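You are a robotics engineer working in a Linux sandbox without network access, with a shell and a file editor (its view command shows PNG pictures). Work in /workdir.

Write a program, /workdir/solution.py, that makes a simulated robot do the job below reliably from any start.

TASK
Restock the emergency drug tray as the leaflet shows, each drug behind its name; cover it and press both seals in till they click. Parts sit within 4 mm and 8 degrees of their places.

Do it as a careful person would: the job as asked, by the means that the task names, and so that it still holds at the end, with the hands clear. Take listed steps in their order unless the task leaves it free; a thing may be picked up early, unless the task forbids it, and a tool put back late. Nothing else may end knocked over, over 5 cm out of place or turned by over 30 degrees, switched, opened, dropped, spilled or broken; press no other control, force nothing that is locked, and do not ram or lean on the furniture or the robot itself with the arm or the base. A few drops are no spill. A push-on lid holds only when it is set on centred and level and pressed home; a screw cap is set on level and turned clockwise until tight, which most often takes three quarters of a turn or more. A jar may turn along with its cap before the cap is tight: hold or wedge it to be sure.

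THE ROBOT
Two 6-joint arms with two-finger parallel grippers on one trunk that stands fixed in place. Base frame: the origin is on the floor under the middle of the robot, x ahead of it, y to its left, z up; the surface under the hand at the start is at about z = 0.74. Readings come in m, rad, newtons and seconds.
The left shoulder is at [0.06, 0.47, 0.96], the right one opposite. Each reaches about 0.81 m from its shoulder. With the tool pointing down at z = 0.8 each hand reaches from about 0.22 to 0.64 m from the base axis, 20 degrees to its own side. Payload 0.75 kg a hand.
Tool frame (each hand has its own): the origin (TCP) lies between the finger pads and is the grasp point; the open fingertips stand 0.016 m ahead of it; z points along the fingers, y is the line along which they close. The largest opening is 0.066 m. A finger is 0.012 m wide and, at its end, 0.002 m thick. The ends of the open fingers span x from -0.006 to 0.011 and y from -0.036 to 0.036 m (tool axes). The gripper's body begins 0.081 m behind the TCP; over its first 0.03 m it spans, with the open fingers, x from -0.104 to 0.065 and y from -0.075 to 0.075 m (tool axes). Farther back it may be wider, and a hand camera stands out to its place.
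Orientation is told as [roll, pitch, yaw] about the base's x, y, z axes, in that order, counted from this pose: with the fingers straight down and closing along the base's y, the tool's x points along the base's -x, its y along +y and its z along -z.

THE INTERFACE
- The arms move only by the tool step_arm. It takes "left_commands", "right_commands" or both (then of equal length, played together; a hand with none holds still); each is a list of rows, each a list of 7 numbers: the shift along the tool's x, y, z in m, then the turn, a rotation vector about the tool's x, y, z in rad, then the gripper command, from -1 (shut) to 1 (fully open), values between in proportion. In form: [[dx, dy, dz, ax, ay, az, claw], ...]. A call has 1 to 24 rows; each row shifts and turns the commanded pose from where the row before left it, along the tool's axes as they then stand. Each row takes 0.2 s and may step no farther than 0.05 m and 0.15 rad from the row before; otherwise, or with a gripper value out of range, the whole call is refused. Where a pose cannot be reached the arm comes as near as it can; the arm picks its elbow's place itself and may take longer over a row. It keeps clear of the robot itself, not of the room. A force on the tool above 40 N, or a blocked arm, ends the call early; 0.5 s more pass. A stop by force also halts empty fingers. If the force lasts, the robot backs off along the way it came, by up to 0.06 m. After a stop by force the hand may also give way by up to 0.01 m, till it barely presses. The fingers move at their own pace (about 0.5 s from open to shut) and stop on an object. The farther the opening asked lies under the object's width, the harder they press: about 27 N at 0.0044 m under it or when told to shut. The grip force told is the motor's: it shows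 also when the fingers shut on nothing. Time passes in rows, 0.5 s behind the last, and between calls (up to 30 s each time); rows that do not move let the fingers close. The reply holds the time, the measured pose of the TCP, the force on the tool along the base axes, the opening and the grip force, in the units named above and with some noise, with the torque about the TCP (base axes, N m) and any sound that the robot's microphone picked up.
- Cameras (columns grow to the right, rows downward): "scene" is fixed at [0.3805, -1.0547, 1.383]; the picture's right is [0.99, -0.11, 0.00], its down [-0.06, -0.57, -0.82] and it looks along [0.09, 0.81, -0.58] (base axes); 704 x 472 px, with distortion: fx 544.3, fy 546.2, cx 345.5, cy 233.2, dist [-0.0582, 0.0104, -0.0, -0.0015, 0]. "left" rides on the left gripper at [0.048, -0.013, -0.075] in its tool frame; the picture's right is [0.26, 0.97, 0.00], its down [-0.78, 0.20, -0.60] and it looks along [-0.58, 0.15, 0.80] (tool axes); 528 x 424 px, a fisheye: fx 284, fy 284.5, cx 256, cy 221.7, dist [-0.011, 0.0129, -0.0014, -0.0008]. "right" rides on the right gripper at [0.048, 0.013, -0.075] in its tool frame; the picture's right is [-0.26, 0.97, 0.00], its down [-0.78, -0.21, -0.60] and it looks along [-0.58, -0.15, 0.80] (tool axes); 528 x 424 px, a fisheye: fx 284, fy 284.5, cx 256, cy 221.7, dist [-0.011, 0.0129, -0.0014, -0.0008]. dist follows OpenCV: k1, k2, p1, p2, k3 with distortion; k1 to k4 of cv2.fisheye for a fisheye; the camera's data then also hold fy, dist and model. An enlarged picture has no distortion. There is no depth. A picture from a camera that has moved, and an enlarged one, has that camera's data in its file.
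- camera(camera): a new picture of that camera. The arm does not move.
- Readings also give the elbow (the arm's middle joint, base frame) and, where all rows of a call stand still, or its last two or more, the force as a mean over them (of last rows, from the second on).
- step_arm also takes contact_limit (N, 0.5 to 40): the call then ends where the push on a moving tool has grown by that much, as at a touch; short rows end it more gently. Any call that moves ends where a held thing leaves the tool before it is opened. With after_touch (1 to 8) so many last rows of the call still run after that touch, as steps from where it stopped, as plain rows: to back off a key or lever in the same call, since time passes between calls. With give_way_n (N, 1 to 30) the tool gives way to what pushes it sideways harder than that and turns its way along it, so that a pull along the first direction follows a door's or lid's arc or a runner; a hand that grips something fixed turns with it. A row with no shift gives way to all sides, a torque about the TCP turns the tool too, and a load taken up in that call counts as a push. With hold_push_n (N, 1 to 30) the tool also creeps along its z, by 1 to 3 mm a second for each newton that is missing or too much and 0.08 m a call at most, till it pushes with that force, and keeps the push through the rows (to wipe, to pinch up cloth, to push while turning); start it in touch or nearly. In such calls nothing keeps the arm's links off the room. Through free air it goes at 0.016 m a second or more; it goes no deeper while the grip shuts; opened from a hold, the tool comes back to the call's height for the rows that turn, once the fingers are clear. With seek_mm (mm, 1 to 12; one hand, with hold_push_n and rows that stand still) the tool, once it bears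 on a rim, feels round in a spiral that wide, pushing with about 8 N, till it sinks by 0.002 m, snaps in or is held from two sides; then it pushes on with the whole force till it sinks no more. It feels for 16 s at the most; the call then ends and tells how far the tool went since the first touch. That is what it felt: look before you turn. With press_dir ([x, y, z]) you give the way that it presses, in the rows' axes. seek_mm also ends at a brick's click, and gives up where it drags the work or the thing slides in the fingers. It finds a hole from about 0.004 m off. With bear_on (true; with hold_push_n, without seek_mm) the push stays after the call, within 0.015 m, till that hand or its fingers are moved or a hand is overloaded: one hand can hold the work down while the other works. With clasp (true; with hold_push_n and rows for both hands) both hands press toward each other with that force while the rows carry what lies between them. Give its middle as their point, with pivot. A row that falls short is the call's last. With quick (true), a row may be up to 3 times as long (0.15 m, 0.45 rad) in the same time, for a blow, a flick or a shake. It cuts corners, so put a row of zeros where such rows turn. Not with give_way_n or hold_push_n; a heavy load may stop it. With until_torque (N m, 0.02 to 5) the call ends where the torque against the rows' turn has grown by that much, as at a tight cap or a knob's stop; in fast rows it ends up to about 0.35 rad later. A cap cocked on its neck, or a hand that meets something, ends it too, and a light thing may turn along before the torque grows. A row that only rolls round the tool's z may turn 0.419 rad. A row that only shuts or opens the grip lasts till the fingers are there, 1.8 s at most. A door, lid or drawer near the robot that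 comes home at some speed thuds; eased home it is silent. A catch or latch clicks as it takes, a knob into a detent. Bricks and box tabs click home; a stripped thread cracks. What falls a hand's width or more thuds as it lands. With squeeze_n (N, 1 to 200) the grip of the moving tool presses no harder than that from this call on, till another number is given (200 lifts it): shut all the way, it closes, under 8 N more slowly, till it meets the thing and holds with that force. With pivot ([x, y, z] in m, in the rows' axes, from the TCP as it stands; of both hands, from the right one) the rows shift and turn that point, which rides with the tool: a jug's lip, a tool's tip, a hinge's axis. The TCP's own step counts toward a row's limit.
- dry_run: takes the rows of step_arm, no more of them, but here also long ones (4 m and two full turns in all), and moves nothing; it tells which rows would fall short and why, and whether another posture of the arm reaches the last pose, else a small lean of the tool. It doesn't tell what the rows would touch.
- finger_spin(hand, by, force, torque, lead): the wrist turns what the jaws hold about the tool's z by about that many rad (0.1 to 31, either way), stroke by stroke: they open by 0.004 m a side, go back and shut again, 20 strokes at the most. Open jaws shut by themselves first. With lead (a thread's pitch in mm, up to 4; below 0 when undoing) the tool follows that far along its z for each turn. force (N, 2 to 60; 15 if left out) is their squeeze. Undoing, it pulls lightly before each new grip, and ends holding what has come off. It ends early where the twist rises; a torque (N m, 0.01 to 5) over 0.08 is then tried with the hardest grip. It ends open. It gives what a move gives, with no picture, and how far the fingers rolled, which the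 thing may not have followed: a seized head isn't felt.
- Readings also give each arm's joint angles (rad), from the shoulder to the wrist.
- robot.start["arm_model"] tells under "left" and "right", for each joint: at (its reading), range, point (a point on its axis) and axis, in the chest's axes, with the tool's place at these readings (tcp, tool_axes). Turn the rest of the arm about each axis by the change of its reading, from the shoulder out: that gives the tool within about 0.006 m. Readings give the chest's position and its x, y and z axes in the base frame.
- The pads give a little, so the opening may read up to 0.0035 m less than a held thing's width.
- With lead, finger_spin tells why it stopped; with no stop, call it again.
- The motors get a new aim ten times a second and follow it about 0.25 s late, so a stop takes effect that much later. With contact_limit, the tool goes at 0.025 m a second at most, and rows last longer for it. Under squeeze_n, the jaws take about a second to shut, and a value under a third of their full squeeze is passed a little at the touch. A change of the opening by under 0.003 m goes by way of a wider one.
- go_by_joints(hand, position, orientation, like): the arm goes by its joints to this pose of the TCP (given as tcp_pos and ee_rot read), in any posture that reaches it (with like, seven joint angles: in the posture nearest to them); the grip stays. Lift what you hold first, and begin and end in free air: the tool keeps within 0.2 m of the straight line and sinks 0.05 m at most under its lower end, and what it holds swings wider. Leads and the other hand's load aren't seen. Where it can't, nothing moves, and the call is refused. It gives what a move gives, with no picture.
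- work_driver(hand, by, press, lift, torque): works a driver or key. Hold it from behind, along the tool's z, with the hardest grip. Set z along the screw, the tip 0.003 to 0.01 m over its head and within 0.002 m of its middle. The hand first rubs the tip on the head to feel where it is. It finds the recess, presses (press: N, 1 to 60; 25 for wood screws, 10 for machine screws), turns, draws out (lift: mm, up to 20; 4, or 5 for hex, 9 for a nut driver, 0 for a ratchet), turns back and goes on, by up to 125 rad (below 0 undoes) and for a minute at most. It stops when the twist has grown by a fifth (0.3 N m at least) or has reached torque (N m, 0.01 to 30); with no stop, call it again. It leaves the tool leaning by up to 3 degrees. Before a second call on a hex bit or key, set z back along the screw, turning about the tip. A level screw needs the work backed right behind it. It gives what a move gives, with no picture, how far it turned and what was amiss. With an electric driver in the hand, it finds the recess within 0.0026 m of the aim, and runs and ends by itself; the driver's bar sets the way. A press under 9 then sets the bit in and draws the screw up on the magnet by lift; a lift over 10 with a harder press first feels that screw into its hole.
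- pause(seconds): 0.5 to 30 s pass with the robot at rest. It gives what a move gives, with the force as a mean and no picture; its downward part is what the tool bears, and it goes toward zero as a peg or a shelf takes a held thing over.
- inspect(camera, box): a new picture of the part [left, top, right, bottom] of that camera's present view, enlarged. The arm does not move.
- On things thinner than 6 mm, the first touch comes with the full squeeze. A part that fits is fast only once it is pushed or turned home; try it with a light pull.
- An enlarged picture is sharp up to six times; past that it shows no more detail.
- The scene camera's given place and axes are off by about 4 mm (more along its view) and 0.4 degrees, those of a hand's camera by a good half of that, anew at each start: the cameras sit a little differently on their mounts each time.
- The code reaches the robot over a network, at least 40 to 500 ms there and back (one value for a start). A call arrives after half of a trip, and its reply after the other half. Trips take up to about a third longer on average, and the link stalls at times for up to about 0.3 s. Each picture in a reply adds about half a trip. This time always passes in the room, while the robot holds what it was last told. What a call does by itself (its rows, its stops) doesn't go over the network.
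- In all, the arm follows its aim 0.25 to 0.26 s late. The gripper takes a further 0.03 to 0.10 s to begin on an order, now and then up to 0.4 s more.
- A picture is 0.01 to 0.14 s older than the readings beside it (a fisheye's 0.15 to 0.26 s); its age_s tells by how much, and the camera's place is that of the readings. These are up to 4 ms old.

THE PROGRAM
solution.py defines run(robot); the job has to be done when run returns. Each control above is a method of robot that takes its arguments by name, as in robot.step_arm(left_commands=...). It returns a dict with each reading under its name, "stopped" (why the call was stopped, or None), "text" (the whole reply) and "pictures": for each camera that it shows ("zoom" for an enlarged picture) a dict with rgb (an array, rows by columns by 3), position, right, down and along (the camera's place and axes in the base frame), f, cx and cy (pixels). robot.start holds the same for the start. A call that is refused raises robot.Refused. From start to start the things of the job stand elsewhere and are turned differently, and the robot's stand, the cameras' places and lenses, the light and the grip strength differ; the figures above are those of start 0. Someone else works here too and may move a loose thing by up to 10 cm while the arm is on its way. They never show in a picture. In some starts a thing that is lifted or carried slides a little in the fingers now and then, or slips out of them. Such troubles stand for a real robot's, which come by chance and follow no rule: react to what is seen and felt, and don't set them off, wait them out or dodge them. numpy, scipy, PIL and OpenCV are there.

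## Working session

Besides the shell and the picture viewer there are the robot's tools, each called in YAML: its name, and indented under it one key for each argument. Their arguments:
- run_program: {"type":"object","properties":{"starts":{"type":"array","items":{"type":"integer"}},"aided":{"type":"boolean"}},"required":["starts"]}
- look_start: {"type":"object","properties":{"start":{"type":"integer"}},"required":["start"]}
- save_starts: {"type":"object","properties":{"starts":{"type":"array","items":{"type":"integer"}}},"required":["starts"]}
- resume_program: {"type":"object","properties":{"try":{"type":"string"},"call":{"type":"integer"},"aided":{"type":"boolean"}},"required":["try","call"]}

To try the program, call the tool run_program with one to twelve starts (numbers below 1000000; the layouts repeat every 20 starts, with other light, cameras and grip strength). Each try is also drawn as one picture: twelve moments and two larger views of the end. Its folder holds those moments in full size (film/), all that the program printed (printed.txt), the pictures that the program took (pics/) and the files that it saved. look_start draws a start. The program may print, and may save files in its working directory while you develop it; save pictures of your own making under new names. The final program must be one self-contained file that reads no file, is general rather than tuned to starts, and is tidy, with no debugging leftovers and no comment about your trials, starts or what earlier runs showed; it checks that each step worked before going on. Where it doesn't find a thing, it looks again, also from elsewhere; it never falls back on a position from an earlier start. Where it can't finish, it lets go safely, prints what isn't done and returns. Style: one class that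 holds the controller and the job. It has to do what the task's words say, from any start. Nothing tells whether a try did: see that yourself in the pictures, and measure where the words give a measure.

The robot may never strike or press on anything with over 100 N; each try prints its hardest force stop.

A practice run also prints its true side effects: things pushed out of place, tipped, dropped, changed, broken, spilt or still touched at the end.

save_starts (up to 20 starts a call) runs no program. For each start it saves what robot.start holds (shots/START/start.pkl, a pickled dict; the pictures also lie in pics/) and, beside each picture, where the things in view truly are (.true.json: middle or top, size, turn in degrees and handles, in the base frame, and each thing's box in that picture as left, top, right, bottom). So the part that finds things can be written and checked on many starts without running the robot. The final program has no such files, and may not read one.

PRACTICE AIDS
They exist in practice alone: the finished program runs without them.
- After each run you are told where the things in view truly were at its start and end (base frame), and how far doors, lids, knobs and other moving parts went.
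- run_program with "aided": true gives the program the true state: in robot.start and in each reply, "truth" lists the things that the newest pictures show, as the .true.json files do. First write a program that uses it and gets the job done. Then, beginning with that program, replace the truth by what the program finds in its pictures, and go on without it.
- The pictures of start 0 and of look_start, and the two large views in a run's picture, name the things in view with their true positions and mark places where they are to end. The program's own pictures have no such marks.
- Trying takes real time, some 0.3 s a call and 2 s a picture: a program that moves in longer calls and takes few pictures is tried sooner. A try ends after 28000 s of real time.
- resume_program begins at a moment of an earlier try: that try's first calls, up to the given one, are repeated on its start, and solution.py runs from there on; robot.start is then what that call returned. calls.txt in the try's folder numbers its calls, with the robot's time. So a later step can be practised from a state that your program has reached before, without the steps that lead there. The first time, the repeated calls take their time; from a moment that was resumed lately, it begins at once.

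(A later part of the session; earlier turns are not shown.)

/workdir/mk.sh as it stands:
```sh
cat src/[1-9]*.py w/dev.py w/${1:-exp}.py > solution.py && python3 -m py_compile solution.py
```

```bash
cd /workdir && sed -n 1,430p src/40_ctl.py
```

```text
# ---------------------------------------------------------------- the robot and its job

CAMERA_AT = np.array([48, 0, -75]) * MM
OPEN = 66 * MM
REACH = 0.595
STIFFNESS = np.array([200, 200, 200, 25, 25, 25])
PARKED = dict(left=aimed(-0.5, 0.1, [0.30, 0.27, 1.02]), right=aimed(0.0, 0.1, [0.36, -0.50, 1.02]))
# How far a hand's model may be off: joint zeros, the arm's footing and the tool's seat.
MODEL_SPREAD = np.r_[np.array([2, 1, 1, 6, 1.5, 6]) * DEG, [4 * MM] * 3, np.array([0.5, 0.7, 0.3]) * DEG,
                     [1 * MM] * 3, [0.3 * DEG] * 3]
WORK_MIDDLE = np.array([0.45, -0.15, 0.8])
LOOSELY = [50, 50, 50, 9, 9, 17]
# Where to aim beside a mouth, one try after the other: along the hand's heading and to its left.
OFFSETS = np.array([[-0.6, 0, 0], [-1.8, 0, 0], [0.4, -0.6, 0], [-0.7, 0.8, 0], [-1.2, -1, 0], [-3, 0, 0], [1.6, 0, 0]]) * MM
# Where to look for loose parts: hand, middle of the view, heading and tilt.
STATIONS = [("left", (0.39, 0.055), -0.8, 0.15), ("left", (0.53, 0.055), -0.5, 0.3), ("left", (0.36, -0.08), -1.1, 0.3),
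            ("left", (0.42, 0.21), -0.3, 0.15), ("left", (0.60, 0.18), -0.6, 0.45), ("right", (0.52, -0.09), 0.8, 0.3),
            ("right", (0.36, -0.16), 0.6, 0.1), ("right", (0.48, -0.27), 0.1, 0.15), ("right", (0.36, -0.34), -0.2, 0.1),
            ("right", (0.62, -0.12), 0.5, 0.5), ("right", (0.40, 0.05), 1.0, 0.35), ("right", (0.52, -0.42), 0.0, 0.2)]


def raised(pose, height):
    return shift(z=height) @ pose


def heading_of(tool):
    return np.arctan2(-tool[0, 1], tool[1, 1])


def around(middle, size):
    return np.asarray(middle) + size * np.array([[x, y, 0] for x in (-1, 0, 1) for y in (-1, 0, 1)])


class Restocker:
    def __init__(self, robot):
        self.robot = robot
        self.state = robot.start
        self.hands = {}
        for side in ("left", "right"):
            chain = make_chain(robot.start["arm_model"][side], np.array(robot.start["chest position"]))
            picture, read = robot.start["pictures"][side], self.read_pose(side)
            mount = inv(read) @ self.given_pose(picture)
            self.hands[side] = Record(
                side=side, chain=chain, angles=chain.at.copy(), command=read, opening=OPEN, parked=False,
                model=np.zeros(18), given_mount=mount, mount=mount, gain=white_balance(picture["rgb"]), lens=picture,
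                lag=np.array([[-4, -19, -7, -4, -6, -6], [4, 7, 9, 4, 3, 6]]) * MM, lead=np.zeros(6),
                load=None, hold=None)
        self.left, self.right = self.hands["left"], self.hands["right"]
        self.tray = self.cover = None
        self.calibrated = self.filled = self.covered = self.clicked = False
        self.loose, self.stocked, self.pinned, self.sealed = [], {}, set(), set()
        self.relay = None
        self.ceiling = TABLE + 102 * MM
        self.take(robot.start)

    # ------------------------------------------------------------ readings and the hand's model

    def read_pose(self, side):
        turn = Rotation.from_euler("xyz", self.state[side + "_ee_rot"]).as_matrix()
        return frame(turn @ DOWNWARD, self.state[side + "_tcp_pos"])

    @staticmethod
    def given_pose(picture):
        axes = np.array([picture["right"], picture["down"], picture["along"]]).T
        return frame(Rotation.from_matrix(axes).as_matrix(), picture["position"])

    def take(self, reply):
        self.state = reply
        self.clicked |= any("heard" in row and ("snap" in row or "click" in row) for row in reply.get("text", "").splitlines())
        for hand in self.hands.values():
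            rough = np.array(reply[hand.side + "_joint angles"])[JOINTS]
            hand.angles = inverse(hand.chain, self.read_pose(hand.side), rough)[0]
        return reply

    def gap(self, hand):
        return self.state[hand.side + "_opening"]

    @staticmethod
    def footing(model):
        return frame(at=WORK_MIDDLE) @ twist(model[6:12]) @ frame(at=-WORK_MIDDLE)

    def tool(self, hand, angles=None, model=None):
        """Where the fingers truly are."""
        angles, model = hand.angles if angles is None else angles, hand.model if model is None else model
        return self.footing(model) @ forward(hand.chain, angles + model[:6]) @ twist(model[12:])

    @staticmethod
    def azimuth(hand, place):
        way = place - hand.chain.points[1]
        return np.arctan2(way[1], way[0])

    def angles_for(self, hand, goal):
        """The joint readings at which the fingers truly are at the goal."""
        model = hand.model
        wanted = inv(self.footing(model)) @ goal @ inv(twist(model[12:]))
        angles, miss = inverse(hand.chain, wanted, posture(hand.chain, wanted))
        if miss > 10 * MM:
            raise RuntimeError(f"the {hand.side} hand cannot reach {goal[:3, 3].round(2)}")
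        return angles - model[:6]

    # ------------------------------------------------------------ moving
    # Friction holds each joint short of its command. hand.lag tells by how much, when the joint turns
    # backward and forward, and every command leads its goal by that much.

    @staticmethod
    def still(hand, count=1):
        return [[0.0] * 6 + [float(np.clip(2 * hand.opening / OPEN - 1, -1, 1))]] * count

    def rows_to(self, hand, goal, stride=35 * MM):
        way = untwist(inv(hand.command) @ goal)
        count = int(max(1, np.ceil(np.linalg.norm(way[:3]) / stride), np.ceil(np.linalg.norm(way[3:]) / 0.13)))
        hand.command = goal
        return [[*(twist(way * k / count)[:3, :3].T @ way[:3] / count).tolist(), *(way[3:] / count).tolist(),
                 self.still(hand)[0][6]] for k in range(count)]

    def leads(self, hand, angles, sense):
        """The lead of each joint for its sense of turning; raising the arm takes more when it is stretched."""
        stretch = np.linalg.norm((carry(forward(hand.chain, angles), 0.6 * WRIST) - hand.chain.points[1])[:2])
        backward = hand.lag[0] * [1, (stretch / 0.49) ** 2, 1, 1, 1, 1]
        return np.where(sense > 0, hand.lag[1], np.where(sense < 0, backward, hand.lead))

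    def anchor(self, hand):
        hand.command = forward(hand.chain, hand.angles + hand.lead)

    def play(self, hand, rows):
        for first in range(0, len(rows), 24):
            reply = self.take(self.robot.step_arm(**{hand.side + "_commands": rows[first:first + 24]}))
            if reply["stopped"]:
                hand.lead = hand.lag.mean(0)
            if reply["stopped"] or "out of reach" in reply["text"]:
                self.anchor(hand)
                break
        if hand.load and self.gap(hand) < 8 * MM:
            name, hand.load = hand.load.name, None
            raise RuntimeError(f"the {name} slipped out of the fingers")
        if reply["stopped"]:
            raise RuntimeError(f"the {hand.side} hand was stopped: {reply['stopped']}")
        return reply

    def go(self, hand, *goals, stride=35 * MM, wait=0, straight=False):
        """Go through the poses. To start straight, the joints first take up their new leads."""
        rows, angles, hand.parked = [], hand.angles, False
        for goal in goals:
            before, angles = angles, self.angles_for(hand, goal)
            turned = angles - before
            hand.lead = self.leads(hand, angles, np.sign(turned) * (np.abs(turned) > 0.002))
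            command = forward(hand.chain, angles + hand.lead)
            if straight or stride < 10 * MM:
                rows += self.rows_to(hand, forward(hand.chain, before + hand.lead))
            if abs(turned[5]) > 2:
                halfway = forward(hand.chain, before + turned / 2)[:3, :3]
                rows += self.rows_to(hand, frame(halfway, (hand.command[:3, 3] + command[:3, 3]) / 2), stride)
            rows += self.rows_to(hand, command, stride)
        self.play(hand, rows + self.still(hand, wait))
        for joint in np.flatnonzero(np.abs(turned) > 0.03):
            hand.lag[int(turned[joint] > 0), joint] += 0.2 * np.clip(angles[joint] - hand.angles[joint], -0.01, 0.01)

    def glide(self, hand, goal, stride=6 * MM):
        """Go on the same way, with the same lead."""
        command = forward(hand.chain, self.angles_for(hand, goal) + hand.lead)
        return self.play(hand, self.rows_to(hand, command, stride))

    def bear_down(self, hand, force):
        """Push straight down from where the fingers are."""
        torques = forward(hand.chain, hand.angles + hand.model[:6], True)[1][:3].T @ (-force * UP)
        command = forward(hand.chain, hand.angles + hand.lead + torques / STIFFNESS)
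        return self.play(hand, self.rows_to(hand, command, 10 * MM) + self.still(hand))

    def home_in(self, hand, goal, point, tolerance, tries):
        """Bring a point of the tool onto its place from above, with every joint ready to go on straight down.

        The same slow approach is repeated, each time corrected by a part of what the one before missed.
        """
        angles = self.angles_for(hand, goal)
        onward = self.angles_for(hand, raised(goal, -10 * MM)) - angles
        sense = np.where(onward > 0, 1, -1)
        run_up = sense * np.maximum(np.abs(onward), 0.012)
        hand.lead = self.leads(hand, angles, sense)
        slack = sense * np.clip(sense * (hand.lead - self.leads(hand, angles, -sense)), 0.006, 0.03)
        for attempt in range(tries):
            end = angles + hand.lead
            rows = self.rows_to(hand, forward(hand.chain, end - run_up - slack)) + self.still(hand)
            for share in (1, 2 / 3, 1 / 3, 0):
                rows += self.rows_to(hand, forward(hand.chain, end - share * run_up))
            self.play(hand, rows)
            miss = carry(goal, point) - carry(self.tool(hand), point)
            if attempt and np.linalg.norm(miss) > (14 * MM if attempt < tries - 1 else 7 * MM):
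                raise RuntimeError(f"something is in the {hand.side} hand's way")
            if not attempt:
                hand.lag[(sense > 0) * 1, range(6)] += 0.3 * np.clip(angles - hand.angles, -0.01, 0.01)
            if np.linalg.norm(miss * [1, 1, 0.3]) < tolerance * (1 + 0.15 * attempt) or attempt == tries - 1:
                return
            hand.lead = hand.lead + (0.5 if attempt else 0.8) * (angles - hand.angles)

    def grip(self, hand, opening):
        hand.opening = opening
        self.play(hand, self.still(hand))

    def aloft(self, hand, tool):
        """The pose above this one at which the fingers and their load clear everything on the table."""
        lowest = carry(tool, [0, 0, TIP])[2]
        if hand.load:
            lowest = min(lowest, carry(tool @ hand.hold, hand.load.foot * UP)[2] - hand.load.margin)
        return raised(tool, max(0.0, self.ceiling - lowest))

    def rise(self, hand, wait=0):
        tool = self.tool(hand)
        above = self.aloft(hand, tool)
        if above[2, 3] > tool[2, 3] + 5 * MM:
            self.go(hand, above, stride=20 * MM, wait=wait, straight=True)

    def travel(self, hand, goal):
        """Go to the pose by way of the free air above, and come to rest there."""
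        other = self.left if hand is self.right else self.right
        self.park(other)
        self.rise(hand)
        goal = self.aloft(hand, goal)
        for attempt in range(4):
            if attempt > 1 or hand.angles[4] < 0 or abs(self.angles_for(hand, goal) - hand.angles)[3] > 2.6:
                self.swing(hand, goal)
            self.go(hand, goal, wait=2)
            if np.abs(untwist(inv(goal) @ self.tool(hand)) * [1, 1, 1, 0.3, 0.3, 0.3]).max() < 15 * MM:
                return
            self.anchor(hand)
        raise RuntimeError(f"the {hand.side} hand does not get to {goal[:3, 3].round(2)}")

    def swing(self, hand, goal):
        """Change the arm's posture by its joints, well above everything."""
        tool = self.tool(hand)
        self.go(hand, raised(tool, max(5 * MM, self.ceiling + 90 * MM - tool[2, 3])))
        angles = self.angles_for(hand, raised(goal, max(0.0, self.ceiling + 90 * MM - goal[2, 3])))
        pose = forward(hand.chain, angles)
        turn = Rotation.from_matrix(pose[:3, :3] @ DOWNWARD).as_euler("xyz")
        self.take(self.robot.go_by_joints(hand=hand.side, position=pose[:3, 3].tolist(), orientation=turn.tolist(),
                                          like=np.insert(angles, 2, 0).tolist()))
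        hand.command = self.read_pose(hand.side)

    def park(self, hand):
        if not hand.parked:
            self.rise(hand)
            self.go(hand, PARKED[hand.side])
            hand.parked = True

    # ------------------------------------------------------------ looking

    def view_of(self, hand, picture):
        angles = inverse(hand.chain, self.given_pose(picture) @ inv(hand.given_mount), hand.angles)[0]
        view = make_view(picture, hand.gain, self.tool(hand, angles) @ hand.mount)
        view.angles, view.hand, view.tool = angles, hand, self.tool(hand, angles)
        return view

    def look(self, hand, points=None):
        """A picture of the hand's camera, enlarged to the part that holds the points."""
        if points is None:
            return self.view_of(hand, self.robot.camera(camera=hand.side)["pictures"][hand.side])
        lens = make_view(hand.lens, 1, self.tool(hand) @ hand.mount)
        pixels = np.clip(project(lens, points), [70, 0], lens.size - [70, 60])
        low, high = pixels.min(0) - 12, pixels.max(0) + 12
        half = min(max(45, (high - low).max() / 2), lens.size.min() / 2)
        middle = np.clip((low + high) / 2, half, lens.size - half)
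        box = [int(round(value)) for value in (*(middle - half), *(middle + half))]
        return self.view_of(hand, self.robot.inspect(camera=hand.side, box=box)["pictures"]["zoom"])

    def view_from(self, hand, target, heading, tilt, distance=0.26):
        """Move the camera to where it sees the target clear of the fingers."""
        pose = aimed(heading, tilt)
        sight = CAMERA_AT + distance * np.array([-0.24, 0, 0.97])
        self.travel(hand, frame(at=target - carry(pose, sight)) @ pose)

    # ------------------------------------------------------------ learning where the hands truly are

    def seat_camera(self, hand):
        """Find how the camera sits on the gripper, from the fingers that it sees."""
        picture, outline = hand.lens, finger_outline(self.gap(hand))
        for tilt in (0.4, -0.2, None):
            found = fit(make_view(picture, hand.gain, hand.given_mount), lambda eye: outline, np.eye(4),
                        [2.5] * 3 + [0.25] * 3, (25, 16, 10, 6, 4, 3), about=frame(at=CAMERA_AT))
            if found.share > 0.7 and found.strain < 4:
                hand.mount = inv(found.pose) @ hand.given_mount
                return
            if tilt is not None:
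                self.go(hand, PARKED[hand.side] @ twist([0, 0, 0, 0, tilt, 0]), wait=2)
                picture = self.robot.camera(camera=hand.side)["pictures"][hand.side]

    def solve_models(self, sights):
        """Fit both hands' models, and the tray's place, to what the cameras saw of the tray."""
        hands = list(self.hands.values())
        noise = np.array([0.3 * MM] * 3 + [0.1 * DEG] * 3)

        def unpack(x):
            models = {hand.side: x[18 * k:18 * k + 18] * MODEL_SPREAD for k, hand in enumerate(hands)}
            return models, yawed(x[38], [x[36], x[37], FOAM])

        def misses(x):
            models, tray = unpack(x)
            return [untwist(inv(self.tool(sight.hand, sight.angles, models[sight.hand.side]) @ sight.hand.mount)
                            @ tray @ inv(sight.tray)) / noise for sight in sights]

        start = np.r_[(*(hand.model / MODEL_SPREAD for hand in hands), self.tray[:2, 3], yaw_of(self.tray))]
        best = least_squares(lambda x: np.concatenate([*misses(x), x[:36]]), start, x_scale="jac", max_nfev=15).x
        models, self.tray = unpack(best)
        for hand in hands:
            hand.model = models[hand.side]
        return np.abs(misses(best)).max()

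    def calibrate(self):
        """Look at the tray from several sides with each hand; its print serves as the gauge."""
        sights = []

        def add(view):
            tray = self.seek_tray(view)
            if tray is not None:
                sights.append(Record(hand=view.hand, angles=view.angles, tray=inv(view.pose) @ tray))
                return self.solve_models(sights)
            return 0.0

        for hand in self.hands.values():
            self.seat_camera(hand)
        add(self.view_of(self.right, self.right.lens))
        if self.tray is None:
            self.find_tray()
        for _ in range(3):
            worst = 0.0
            for heading, tilt in ((-0.9, 0.05), (-0.4, 0.5), (0.3, 0.55), (0.8, 0.15)):
                middle = self.tray[:3, 3]
                self.view_from(self.right, middle, self.azimuth(self.right, middle) + heading, tilt, 0.25)
                worst = max(worst, add(self.look(self.right, around(middle, 0.13))))
            for place, heading, tilt in (([0.45, 0.0, 0.95], -1.6, 0.55), ([0.36, -0.02, 0.97], -1.1, 0.45),
                                         ([0.30, -0.08, 0.93], -0.6, 0.5), ([0.42, -0.08, 0.87], -1.2, 0.8)):
                self.travel(self.left, aimed(heading, tilt, place))
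                worst = max(worst, add(self.look(self.left, around(self.tray[:3, 3], 0.14))))
            if worst < 8 and all(sum(sight.hand is hand for sight in sights) >= 3 for hand in self.hands.values()):
                self.calibrated = True
                return
            sights.clear()
        raise RuntimeError("the views of the tray do not agree")

    # ------------------------------------------------------------ finding things

    def stocked_parts(self):
        return [Record(name=name, pose=self.tray @ pose) for (name, _, _), pose in self.stocked.items()]

    def load_solids(self, hand):
        if hand.load and hand.load.name in SHAPES:
            return part_solids(Record(name=hand.load.name, pose=self.tool(hand) @ hand.hold))
        if hand.load or self.covered:
            return cover_screens(self.tool(hand) @ hand.hold if hand.load else self.cover)
        return []

    def match_tray(self, view, start, spread, reaches):
        """The tray's pose as this picture shows it, or None."""
        outline = np.vstack([NAME_OUTLINE] + [pocket_outline(*pocket) for pocket in POCKETS if pocket not in self.stocked]
                            + [lug_outline(carry(inv(start), view.pose[:3, 3]), end) for end in {-1, 1} - self.pinned])
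        screens = [body for part in self.stocked_parts() for body in part_solids(part)] + self.load_solids(view.hand)
        found = fit(view, lambda eye: outline, start, spread, reaches, screens=screens, about=frame(
            start[:3, :3], carry(start, np.clip(carry(inv(start), view.tool[:3, 3]), [-0.13, -0.09, 0], [0.13, 0.09, 0]))))
        if found.count < 40 or found.share < 0.55 - 0.2 * ramp(found.count, 60, 120):
            return None
        self.tray = yawed(yaw_of(found.pose), [*found.pose[:2, 3], FOAM])
        if self.covered:
            self.cover = self.tray @ COVER_SEAT
        return found.pose

    def seek_tray(self, view):
        """Match the tray where it was last seen, or else anywhere in the picture."""
        def starts():
            if self.tray is not None:
                yield self.tray
            yield from find_pattern(view, NAME_PATCHES, FOAM, [0.48, -0.22], 0.34)

        for start in starts():
            rough = fit(view, lambda eye: NAME_OUTLINE, start, LOOSELY, (20, 14, 9, 6))
            pose = self.match_tray(view, rough.pose, LOOSELY, (6, 4, 3)) if rough.count > 60 else None
            if pose is not None:
                return pose
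        return None

    def find_tray(self):
        for x, y, heading in ((0.47, -0.26, 0.1), (0.47, -0.14, 0.7), (0.47, -0.38, -0.3)):
            self.view_from(self.right, np.array([x, y, FOAM]), heading, 0.15, 0.30)
            if self.seek_tray(self.look(self.right)) is not None:
                return
        raise RuntimeError("the tray is not to be seen")

    def standing_in(self, view, name, depth):
        """The parts of this name that the picture shows upright, outside the tray."""
        found = []
        for start in spot(view, name, standing_poses(name)):
            match = fit(view, outline_for(name), start, [4, 4, depth, 0.3, 0.3, 0.01 if SHAPES[name].is_round else 10],
                        (9, 6, 4, 3))
            place = match.pose[:3, 3]
            on_tray = gaps(np.r_[place[:2], TABLE + MM], tray_solids(self.tray)) < 0
            if match.share > (0.7 if name == "seal" else 0.6) and match.count > 30 and place[0] < 0.72 and not on_tray \
                    and all(np.linalg.norm(place - part.pose[:3, 3]) > 15 * MM for part in found):
                found.append(Record(name=name, pose=yawed(yaw_of(match.pose), place), share=match.share))
        return found

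    def note(self, view, depth):
        """Enter the parts that the picture shows in the list of loose ones; gives their entries."""
        entries = []
        for part in (part for name in dict.fromkeys(self.wanted()) for part in self.standing_in(view, name, depth)):
            known = [old for old in self.loose if np.linalg.norm((old.pose - part.pose)[:2, 3]) < 14 * MM]
            if not known:
                self.loose.append(part)
                entries.append(part)
            elif known[0].name == part.name:
                turn = yaw_of(known[0].pose if SHAPES[part.name].is_round else part.pose)
                known[0].pose = yawed(turn, part.pose[:3, 3])
                entries.append(known[0])
        return entries

    def wanted(self):
        return [pocket[0] for pocket in POCKETS if pocket not in self.stocked] + ["seal"] * (2 - len(self.pinned))

    def survey(self):
        """Look over the table until all the parts that are still wanted have been seen."""
        self.loose, self.relay, wanted = [], None, self.wanted()
        for side, (x, y), heading, tilt in STATIONS:
            self.view_from(self.hands[side], np.array([x, y, BOARD + 40 * MM]), heading, tilt, 0.27)
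            view = self.look(self.hands[side], around([x, y, BOARD + 40 * MM], 0.1))
            self.note(view, 1)
            if all(sum(part.name == name for part in self.loose) >= wanted.count(name) for name in wanted):
                return

    def match_load(self, hand, view):
        """Find how the load now sits between the fingers."""
        outline_of, pad = hand.load.outline_of, view.tool @ frame(at=PAD)
        spread, best = [3, 0.5, 3, 0.6, 5, 0.6], None
```

```bash
cd /workdir && sed -n 431,843p src/40_ctl.py
```

```text
        for x, z, pitch in [(0, 0, 0)] + [(x, z, pitch) for x in (0, -4, 4) for z in (0, 5, 10, 15) for pitch in (0, -12, 12)]:
            start = pad @ twist([x * MM, 0, z * MM, 0, pitch * DEG, 0]) @ inv(pad) @ view.tool @ hand.hold
            found = fit(view, outline_of, start, spread, (16, 10, 6, 4, 3), about=pad)
            if best is None or found.count > best.count:
                best = found
            if best.share > 0.7:
                break
        if best.share < 0.45:
            raise RuntimeError(f"the {hand.load.name} cannot be made out between the fingers")
        hand.hold = inv(view.tool) @ best.pose

    # ------------------------------------------------------------ choosing how to hold things

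    def obstacles(self, near, without=None):
        parts = [part for part in self.loose + self.stocked_parts()
                 if part is not without and np.linalg.norm((part.pose - near)[:2, 3]) < 0.2]
        solids = [body for part in parts for body in part_solids(part)] + [solid(np.eye(4), 9, 9, 0, BOARD)]
        return solids + (cover_solids(self.cover) if self.cover is not None else [])

    def effort(self, hand, tool, points, solids):
        """How awkward a pose of the tool is; endless where it is out of reach or too near something."""
        arm = carry(tool, WRIST) - hand.chain.points[1]
        reach = max(np.linalg.norm(arm), np.linalg.norm(arm + (self.ceiling + 30 * MM - tool[2, 3]) * UP))
        if not 0.22 < reach < REACH:
            return np.inf
        shoulder, _, swivel, bend, roll = np.abs(posture(hand.chain, tool)[1:])
        if shoulder > 1.17 or swivel > 2 or not 0.22 < bend < 2.05 or roll > 2.8:
            return np.inf
        room = gaps(carry(tool, points), solids).min()
        strain = 0.1 * roll + 0.3 * ramp(reach, REACH - 0.02, REACH) + 0.3 * ramp(bend, 0.45, 0.22)
        return np.inf if room < 2 * MM else (4 * MM / room) ** 2 + strain

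    def best_goal(self, hand, hold, width, goals):
        """Of the poses at which a part may be left, the easiest with this hold, and its effort."""
        points, solids = gripper_points(width + 7 * MM), self.obstacles(goals[0][1])
        return min(((extra + self.effort(hand, goal @ inv(hold), points, solids), goal) for extra, goal in goals),
                   key=lambda entry: entry[0])

    def best_hold(self, hand, part, goals):
        """The easiest hold that takes the part from where it stands to one of the goals, and its effort."""
        shape, is_seal = SHAPES[part.name], part.name == "seal"
        points, solids = gripper_points(shape.length + 13 * MM), self.obstacles(part.pose, part) + tray_solids(self.tray)
        turns = np.arange(-180, 180, 10) * DEG if shape.is_round else [0.0]
        options = [(np.inf, None)]
        for tilt in np.arange(0.075, 0.95 if is_seal else 0.7, 0.075):
            holds = [inv(aimed(np.pi / 2 + turn, tilt, shape.grip * UP) @ frame(at=-PAD)) for turn in turns]
            costs = [self.effort(hand, part.pose @ inv(hold), points, solids) + 0.1 * turn ** 2 * (not is_seal)
                     for hold, turn in zip(holds, turns)]
            if np.isfinite(min(costs)):
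                hold = holds[np.argmin(costs)]
                cost = min(costs) + self.best_goal(hand, hold, shape.length, goals)[0] + 3 * (tilt - 0.25) ** 2
                options.append((cost, hold))
        return min(options, key=lambda entry: entry[0])

    def best_pick(self, name, goals):
        """The effort, hand and part with which one of this name is best taken to one of the goals."""
        return min(((self.best_hold(hand, part, goals)[0], hand, part) for hand in self.hands.values()
                    for part in self.loose if part.name == name), key=lambda entry: entry[0])

    def on_tray(self, goals):
        return [(extra, self.tray @ goal) for extra, goal in goals]

    @staticmethod
    def spun(pose, cost_of_turn):
        return [(cost_of_turn * abs(turn), pose @ yawed(turn)) for turn in np.arange(-180, 180, 10) * DEG]

    # ------------------------------------------------------------ handling parts

    def fetch(self, name, goals):
        """Get a part into a hand that can leave it at one of the goals, by way of the table if need be."""
        for _ in range(3):
            if not any(part.name == name for part in self.loose):
                raise RuntimeError(f"no {name} is to be seen")
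            cost, hand, part = self.best_pick(name, goals)
            if cost < 1.8 or name == "seal":
                self.pick(hand, part, goals)
                return hand
            spots = self.free_spots()
            _, hand, part = self.best_pick(name, spots)
            self.pick(hand, part, spots)
            self.set_down(hand, spots)
        raise RuntimeError(f"no hand can take the {name} to its place")

    def pick(self, hand, part, goals):
        shape = SHAPES[part.name]
        hand.opening = shape.length + 13 * MM
        for _ in range(3):
            cost, hold = self.best_hold(hand, part, goals)
            if not np.isfinite(cost):
                raise RuntimeError(f"there is no way to take the {part.name}")
            self.travel(hand, part.pose @ inv(hold))
            view, before = self.look(hand, around(carry(part.pose, shape.height * UP), 55 * MM)), part.pose
            if not any(entry is part for entry in self.note(view, 2)):
                raise RuntimeError(f"the {part.name} is no longer where it was")
            if np.linalg.norm((part.pose - before)[:2, 3]) < 7 * MM:
                break
        grasp = part.pose @ inv(hold)
        self.reach_down(hand, grasp, shape.height - shape.grip + 8 * MM)
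        load = Record(name=part.name, outline_of=outline_for(part.name, True), foot=shape.foot, margin=0)
        self.seize(hand, load, part.pose, shape.length)
        self.loose = [other for other in self.loose if other is not part]
        self.go(hand, raised(self.tool(hand), 12 * MM - shape.foot), stride=7 * MM)

    def reach_down(self, hand, grasp, clear):
        self.go(hand, self.aloft(hand, raised(grasp, clear + 8 * MM)), raised(grasp, clear + 8 * MM), stride=20 * MM)
        self.home_in(hand, raised(grasp, clear), PAD, 1.2 * MM, 4)
        self.glide(hand, grasp, 7 * MM)

    def seize(self, hand, load, pose, width):
        self.grip(hand, 0)
        if not -4 * MM < self.gap(hand) - width < 2 * MM:
            self.grip(hand, width + 10 * MM)
            raise RuntimeError(f"the fingers did not close on the {load.name}")
        load.held, load.origin = self.gap(hand), pose
        hand.load, hand.hold = load, inv(self.tool(hand)) @ pose
        hand.hold[:3, 3] -= np.array([0, carry(hand.hold, carry(inv(hand.hold), PAD) * UP)[1], 0])

    def release(self, hand, room=8 * MM):
        held, hand.load = hand.load.held, None
        self.grip(hand, held + room)

    def look_at_load(self, hand, *points):
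        pose = self.tool(hand) @ hand.hold
        size = 40 * MM if hand.load.name in SHAPES else 110 * MM
        return self.look(hand, np.vstack([around(carry(pose, hand.load.foot * UP), size),
                                          carry(self.tool(hand), [[0, 0, -30 * MM]]), *points]))

    def set_down(self, hand, goals):
        """Leave the load at one of the goals, outside the tray."""
        load, goal = hand.load, self.easiest(hand, goals)
        clear = 24 * MM if load.name == "seal" else 12 * MM
        self.travel(hand, goal @ inv(hand.hold))
        self.go(hand, raised(goal, clear) @ inv(hand.hold), stride=20 * MM, wait=2)
        self.match_load(hand, self.look_at_load(hand))
        if load.name == "seal":
            self.home_in(hand, raised(goal, clear) @ inv(hand.hold), carry(hand.hold, load.foot * UP), 0.7 * MM, 5)
            self.glide(hand, goal @ inv(hand.hold))
        else:
            self.go(hand, raised(goal, -2 * MM) @ inv(hand.hold), stride=5 * MM)
        pose = frame(goal[:3, :3], [*(self.tool(hand) @ hand.hold)[:2, 3], goal[2, 3]])
        self.release(hand)
        if load.name == "cover":
            self.cover = pose
        else:
            self.loose.append(Record(name=load.name, pose=pose))
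        self.rise(hand)

    def free_spots(self):
        """Poses on bare table that both hands reach."""
        middle = np.array([0.34, -0.11, TABLE])
        if self.relay is None:
            self.view_from(self.left, middle, -1.1, 0.45, 0.25)
            view = self.look(self.left, around(middle, 0.11))
            self.note(view, 1)
            colours, places = top_view(view, middle, TABLE, 0.12, 3 * MM)
            bare = cv2.medianBlur((likeness(to_hsv(colours), BOARD_BLUE) < 0.5).astype(np.uint8), 3)
            self.relay = places, cv2.distanceTransform(bare, cv2.DIST_L2, 3) * 3 * MM
        places, room = self.relay
        solids = tray_solids(self.tray) + [body for part in self.loose for body in part_solids(part)]
        room = np.minimum(np.minimum(room + 15 * MM, gaps(places + 5 * MM * UP, solids)), 50 * MM)
        room = np.where(places[..., 0] > 0.303, room - 0.15 * np.linalg.norm(places - [0.3, -0.09, TABLE], axis=2), -1)
        return self.spun(yawed(-np.pi / 2, places.reshape(-1, 3)[room.argmax()]), 0.2)

    def insert(self, hand, goals, depth, entry, clear):
        """Lower the load into the tray until it is entry deep; gives the goal it goes to and the tool's pose there.

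        The goals are poses in the tray's frame, and they lie depth below the mouth.
        """
        foot = hand.load.foot * UP
        for offset in OFFSETS:
            goal = inv(self.tray) @ self.easiest(hand, self.on_tray(goals))
            self.travel(hand, self.tray @ goal @ inv(hand.hold))
            view = self.look_at_load(hand, around((self.tray @ goal)[:3, 3], 70 * MM))
            self.match_load(hand, view)
            tray = self.match_tray(view, self.tray, [4, 4, 2, 0.5, 0.5, 1.5], (16, 10, 6, 4, 3))
            if tray is None:
                self.find_tray()
                continue
            goal = inv(self.tray) @ self.easiest(hand, self.on_tray(goals))
            self.go(hand, self.aloft(hand, tray @ goal @ inv(hand.hold)),
                    raised(tray @ goal, depth + clear + 5 * MM) @ inv(hand.hold), stride=15 * MM, wait=2)
            view = self.look_at_load(hand)
            self.match_load(hand, view)
            closer = self.match_tray(view, tray, [1.5, 1.5, 1, 0.2, 0.2, 0.2], (10, 6, 4, 3))
            seat = (tray if closer is None else closer) @ goal @ inv(hand.hold)
            seat = frame(at=carry(yawed(heading_of(seat)), offset)) @ seat
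            self.home_in(hand, raised(seat, depth + clear), carry(hand.hold, foot), 0.7 * MM, 5)
            self.glide(hand, raised(seat, depth - entry))
            if (self.tool(hand) - seat)[2, 3] < depth - entry + 3 * MM:
                return goal, seat
        raise RuntimeError(f"the {hand.load.name} does not go into its place")

    def easiest(self, hand, goals):
        cost, goal = self.best_goal(hand, hand.hold, hand.load.held, goals)
        if not np.isfinite(cost):
            raise RuntimeError(f"the {hand.load.name} cannot be put in its place as it is held")
        return goal

    def stock(self, pocket):
        name, x, y = pocket
        slot = shift(x * MM, y * MM, -POCKET_DEPTH)
        goals = self.spun(slot, 0.15) if SHAPES[name].is_round else [(0.0, slot)]
        hand = self.fetch(name, self.on_tray(goals))
        goal, seat = self.insert(hand, goals, POCKET_DEPTH, 7 * MM, 2.5 * MM)
        self.glide(hand, raised(seat, -MM))
        self.release(hand)
        self.stocked[pocket] = goal
        self.rise(hand)

    # ------------------------------------------------------------ the cover

    def match_cover(self, view, starts, spread):
        for start in starts:
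            found = fit(view, cover_outline, start, spread, (24, 16, 10, 6, 4, 3))
            if found.count > 60 and found.share > 0.55:
                return found.pose
        return None

    def find_cover(self):
        stations = [(0.44, -0.575, -0.2), (0.44, -0.48, 0.0), (0.42, -0.66, -0.5), (0.54, -0.57, 0.3)]
        stations.insert(4 if self.cover is None else 0, (*(self.tray if self.cover is None else self.cover)[:2, 3], 0.3))
        for x, y, heading in stations:
            self.view_from(self.right, np.array([x, y, BOARD + COVER_HEIGHT]), heading, 0.1, 0.27)
            view = self.look(self.right, around([x, y, BOARD + COVER_HEIGHT], 0.17))
            pose = self.match_cover(view, spot_cover(view, [x, y]), [15, 15, 15, 3, 3, 8])
            if pose is not None:
                self.cover = yawed(wrap(yaw_of(pose), np.pi), pose[:3, 3])
                return
        raise RuntimeError("the cover is not to be seen")

    def pick_cover(self):
        hand, hold = self.right, inv(aimed(0, 0.1, 12 * MM * UP) @ frame(at=-PAD))
        hand.opening = 34 * MM
        self.travel(hand, raised(self.cover, 50 * MM) @ inv(hold))
        view = self.look(hand, around(self.cover[:3, 3], 75 * MM))
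        pose = self.match_cover(view, [self.cover], [4, 4, 2, 3, 3, 2])
        if pose is None:
            raise RuntimeError("the cover is no longer where it was")
        self.cover = yawed(yaw_of(pose), pose[:3, 3])
        self.reach_down(hand, self.cover @ inv(hold), 20 * MM)
        load = Record(name="cover", outline_of=cover_outline, foot=-COVER_HEIGHT, margin=25 * MM)
        self.seize(hand, load, self.cover, 16 * MM)
        self.cover = None
        self.go(hand, raised(self.tool(hand), 25 * MM), stride=7 * MM)

    def put_cover(self):
        hand, skirt = self.right, COVER_HEIGHT - COVER_SEAT[2, 3]
        self.find_cover()
        self.pick_cover()
        _, seat = self.insert(hand, [(0.0, COVER_SEAT), (0.0, COVER_SEAT @ yawed(np.pi))], skirt, 10 * MM, 4 * MM)
        self.glide(hand, raised(seat, -3 * MM))
        self.release(hand, 45 * MM)
        self.cover, self.ceiling = self.tray @ COVER_SEAT, FOAM + 105 * MM
        self.go(hand, raised(seat, 60 * MM), stride=20 * MM, straight=True)
        if not self.cover_sits():
            raise RuntimeError("the cover does not sit on the tray")

    def cover_sits(self):
        self.covered = True
        self.view_from(self.right, carry(self.tray, COVER_SEAT[:3, 3]), self.azimuth(self.right, self.tray[:3, 3]), 0.1, 0.24)
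        view = self.look(self.right, around(carry(self.tray, COVER_SEAT[:3, 3]), 0.16))
        tray = self.seek_tray(view)
        cover = None if tray is None else self.match_cover(view, [tray @ COVER_SEAT], [6, 6, 10, 3, 3, 3])
        self.covered = cover is not None and np.abs(
            carry(inv(tray @ COVER_SEAT) @ cover, around([0, 0, 0], 0.1)) - around([0, 0, 0], 0.1)).max() < 4.5 * MM
        return self.covered

    # ------------------------------------------------------------ the seals

    def put_seal(self, end):
        goals = self.spun(shift(end * LUG, 0, SEAL_SEAT + 8 * MM), 0)
        hand = self.fetch("seal", self.on_tray(goals))
        goal, seat = self.insert(hand, goals, 12 * MM, 10 * MM, 2.5 * MM)
        self.glide(hand, raised(seat, -2 * MM))
        self.release(hand, 10 * MM)
        self.pinned.add(end)
        self.rise(hand)

    def press_seal(self, end):
        top = SEAL_SEAT + SHAPES["seal"].height
        points, solids = gripper_points(0), cover_solids(self.cover)

        def pressing(place, heading, tilt):
            return aimed(heading, tilt, place) @ shift(-(4 + 4 * ramp(tilt, 0, 0.05)) * MM, 0, -TIP)

        place = carry(self.tray, [end * (LUG + MM), 0, top])
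        cost, hand, tool = min(((self.effort(hand, tool, points, solids) + 8 * tilt, hand, tool)
                                for hand in self.hands.values() for tilt in np.arange(0, 0.9, 0.05)
                                for tool in (pressing(place, heading, tilt) for heading in np.arange(-180, 180, 10) * DEG)),
                               key=lambda entry: entry[0])
        hand.opening = 0
        self.travel(hand, tool)
        before = self.tray
        self.check_seal(hand, end)
        if np.linalg.norm((self.tray - before)[:2, 3]) > 10 * MM:
            raise RuntimeError("the tray is no longer where it was")
        tool = self.tray @ inv(before) @ tool
        self.clicked = False
        self.reach_down(hand, raised(tool, 5 * MM), 15 * MM)
        for force in (12, 16, 20):
            if not self.clicked:
                self.bear_down(hand, force)
        miss = (self.tool(hand) - tool)[:3, 3]
        self.go(hand, raised(tool, 20 * MM), stride=12 * MM, straight=True)
        self.rise(hand, 2)
        self.check_seal(hand, end)
        was_home = abs(miss[2]) < 1.5 * MM and np.linalg.norm(miss) < 6 * MM
        if not (self.clicked or was_home):
            raise RuntimeError("a seal did not click home")
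        self.sealed.add(end)

    def check_seal(self, hand, end):
        """See that the seal stands in its lug."""
        view = self.look(hand, around(carry(self.tray, [end * 125 * MM, 0, 10 * MM]), 70 * MM))
        tray = self.match_tray(view, self.tray, [4, 4, 2, 0.5, 0.5, 1.5], (16, 10, 6, 4, 3))
        if tray is None:
            self.find_tray()
            raise RuntimeError("the tray is no longer where it was")
        seat = tray @ shift(end * LUG, 0, SEAL_SEAT + 2 * MM)
        if fit(view, outline_for("seal"), seat, [0.5, 0.5, 5, 1, 1, 0.01], (16, 10, 6, 4, 3)).share < 0.5:
            self.pinned.discard(end)
            raise RuntimeError("a seal is not in its lug")

    # ------------------------------------------------------------ the job

    def check_tray(self):
        """See which pockets hold their drug, seated; those that should but do not seem to get further looks."""
        slots = {pocket: shift(pocket[1] * MM, pocket[2] * MM, -POCKET_DEPTH) for pocket in POCKETS}
        self.right.opening, seated = OPEN, set()
        for x, y, distance in ((-55, 10, 0.27), (45, 0, 0.27), (-10, 20, 0.31)):
            target = carry(self.tray, np.array([x, y, 32]) * MM)
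            self.view_from(self.right, target, yaw_of(self.tray) + np.pi / 2, 0.4, distance)
            view = self.look(self.right, around(raised(self.tray, 30 * MM)[:3, 3], 0.13))
            tray = self.seek_tray(view)
            if tray is None:
                self.find_tray()
                continue
            solids = {pocket: part_solids(Record(name=pocket[0], pose=tray @ slots[pocket])) for pocket in self.stocked}
            seated |= {pocket for pocket in POCKETS if self.sits(
                view, pocket[0], tray @ slots[pocket], [solids[other][0] for other in solids if other != pocket])}
            if seated >= set(self.stocked):
                break
        self.stocked = {pocket: slots[pocket] for pocket in seated}

    @staticmethod
    def sits(view, name, pose, screens):
        found = fit(view, outline_for(name), pose, [1.5, 1.5, 1, 1, 1, 0.01 if SHAPES[name].is_round else 2], (8, 5, 3),
                    screens=screens)
        top = SHAPES[name].height * UP
        return found.count > 24 and found.share > 0.45 and np.linalg.norm(carry(found.pose, top) - carry(pose, top)) < 5 * MM

    def free_hands(self):
        """Stand drugs on the table; put a seal or the cover back where it was taken from."""
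        for hand in self.hands.values():
            if hand.load:
                self.rise(hand)
                goes_back = hand.load.name in ("seal", "cover")
                self.set_down(hand, [(0.0, hand.load.origin)] if goes_back else self.free_spots())

    def fill_tray(self):
        for pocket in POCKETS:
            if pocket not in self.stocked:
                self.stock(pocket)
        self.check_tray()
        if len(self.stocked) < len(POCKETS):
            raise RuntimeError("not every drug sits in its pocket")
        self.filled = True

    def work(self):
        """Take the job on from wherever it stands."""
        self.free_hands()
        if not self.calibrated:
            self.calibrate()
        elif not self.filled:
            self.check_tray()
        if not self.filled:
            self.survey()
            self.fill_tray()
        if not self.covered:
            self.put_cover()
        if len(self.pinned) < 2:
            self.survey()
        for end in (-1, 1):
            if end not in self.pinned:
                self.put_seal(end)
            if end not in self.sealed:
                self.press_seal(end)

    def undone(self):
        return ([f"{pocket[0]} into its pocket" for pocket in POCKETS if pocket not in self.stocked]
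                + ["the cover onto the tray"] * (not self.covered) + ["a seal into its lug"] * (2 - len(self.sealed)))

    def succeeds(self, step, *arguments):
        try:
            step(*arguments)
            return True
        except (RuntimeError, self.robot.Refused) as trouble:
            self.report(trouble)
            return False

    def report(self, trouble):
        print("Trouble:", trouble)

    def run(self):
        """Work on after a trouble for as long as the job still gets further; then clear the hands."""
        fewest, failures = len(self.undone()), 0
        while failures < 4 and not self.succeeds(self.work):
            failures = 1 if len(self.undone()) < fewest else failures + 1
            fewest = min(fewest, len(self.undone()))
        self.succeeds(self.free_hands)
        for hand in self.hands.values():
            self.succeeds(self.park, hand)
        print("Not done: " + ", ".join(self.undone()) if self.undone() else "The tray is stocked, covered and sealed.")
```

```bash
cd /workdir && sh mk.sh full && cat w/sum.sh && cat w/ed.py && cat w/res.py
```

```text
for d in runs/$1*; do echo == $d; grep -E "TROUBLE|NOTE|check|cover sits|bear|Error|real|\] seal" $d/out.txt | cut -c1-${2:-230}; done
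class F:
    def __init__(s,name): s.n='/workdir/'+name; s.s=open(s.n).read()
    def rep(s,a,b):
        assert s.s.count(a)==1,(s.s.count(a),a); s.s=s.s.replace(a,b); return s
    def cut(s,a,b,new):
        i=s.s.index(a); j=s.s.index(b,i) if b else len(s.s); s.s=s.s[:i]+new+s.s[j:]; return s
    def save(s): open(s.n,'w').write(s.s)
# usage: python3 w/res.py RUN CALL SCRIPT : solution.py that resumes with the controller's state of that call
import sys,pickle,base64,glob,zlib
run,call,script=sys.argv[1],int(sys.argv[2]),sys.argv[3]
log=pickle.load(open(f'runs/{run}/log.pkl','rb'))
st=[l for l in log if l['call']<=call and 'snap' in l][-1]
print('state of call',st['call'])
blob=base64.b64encode(zlib.compress(pickle.dumps(dict(snap=st['snap'],start=pickle.load(open(f'runs/{run}/start.pkl','rb')))))).decode()
open('solution.py','w').write(''.join(open(f).read() for f in sorted(glob.glob('src/[1-9]*.py')))+open('w/dev.py').read()+f'\nBLOB="{blob}"\n'+open(f'w/{script}.py').read())
```

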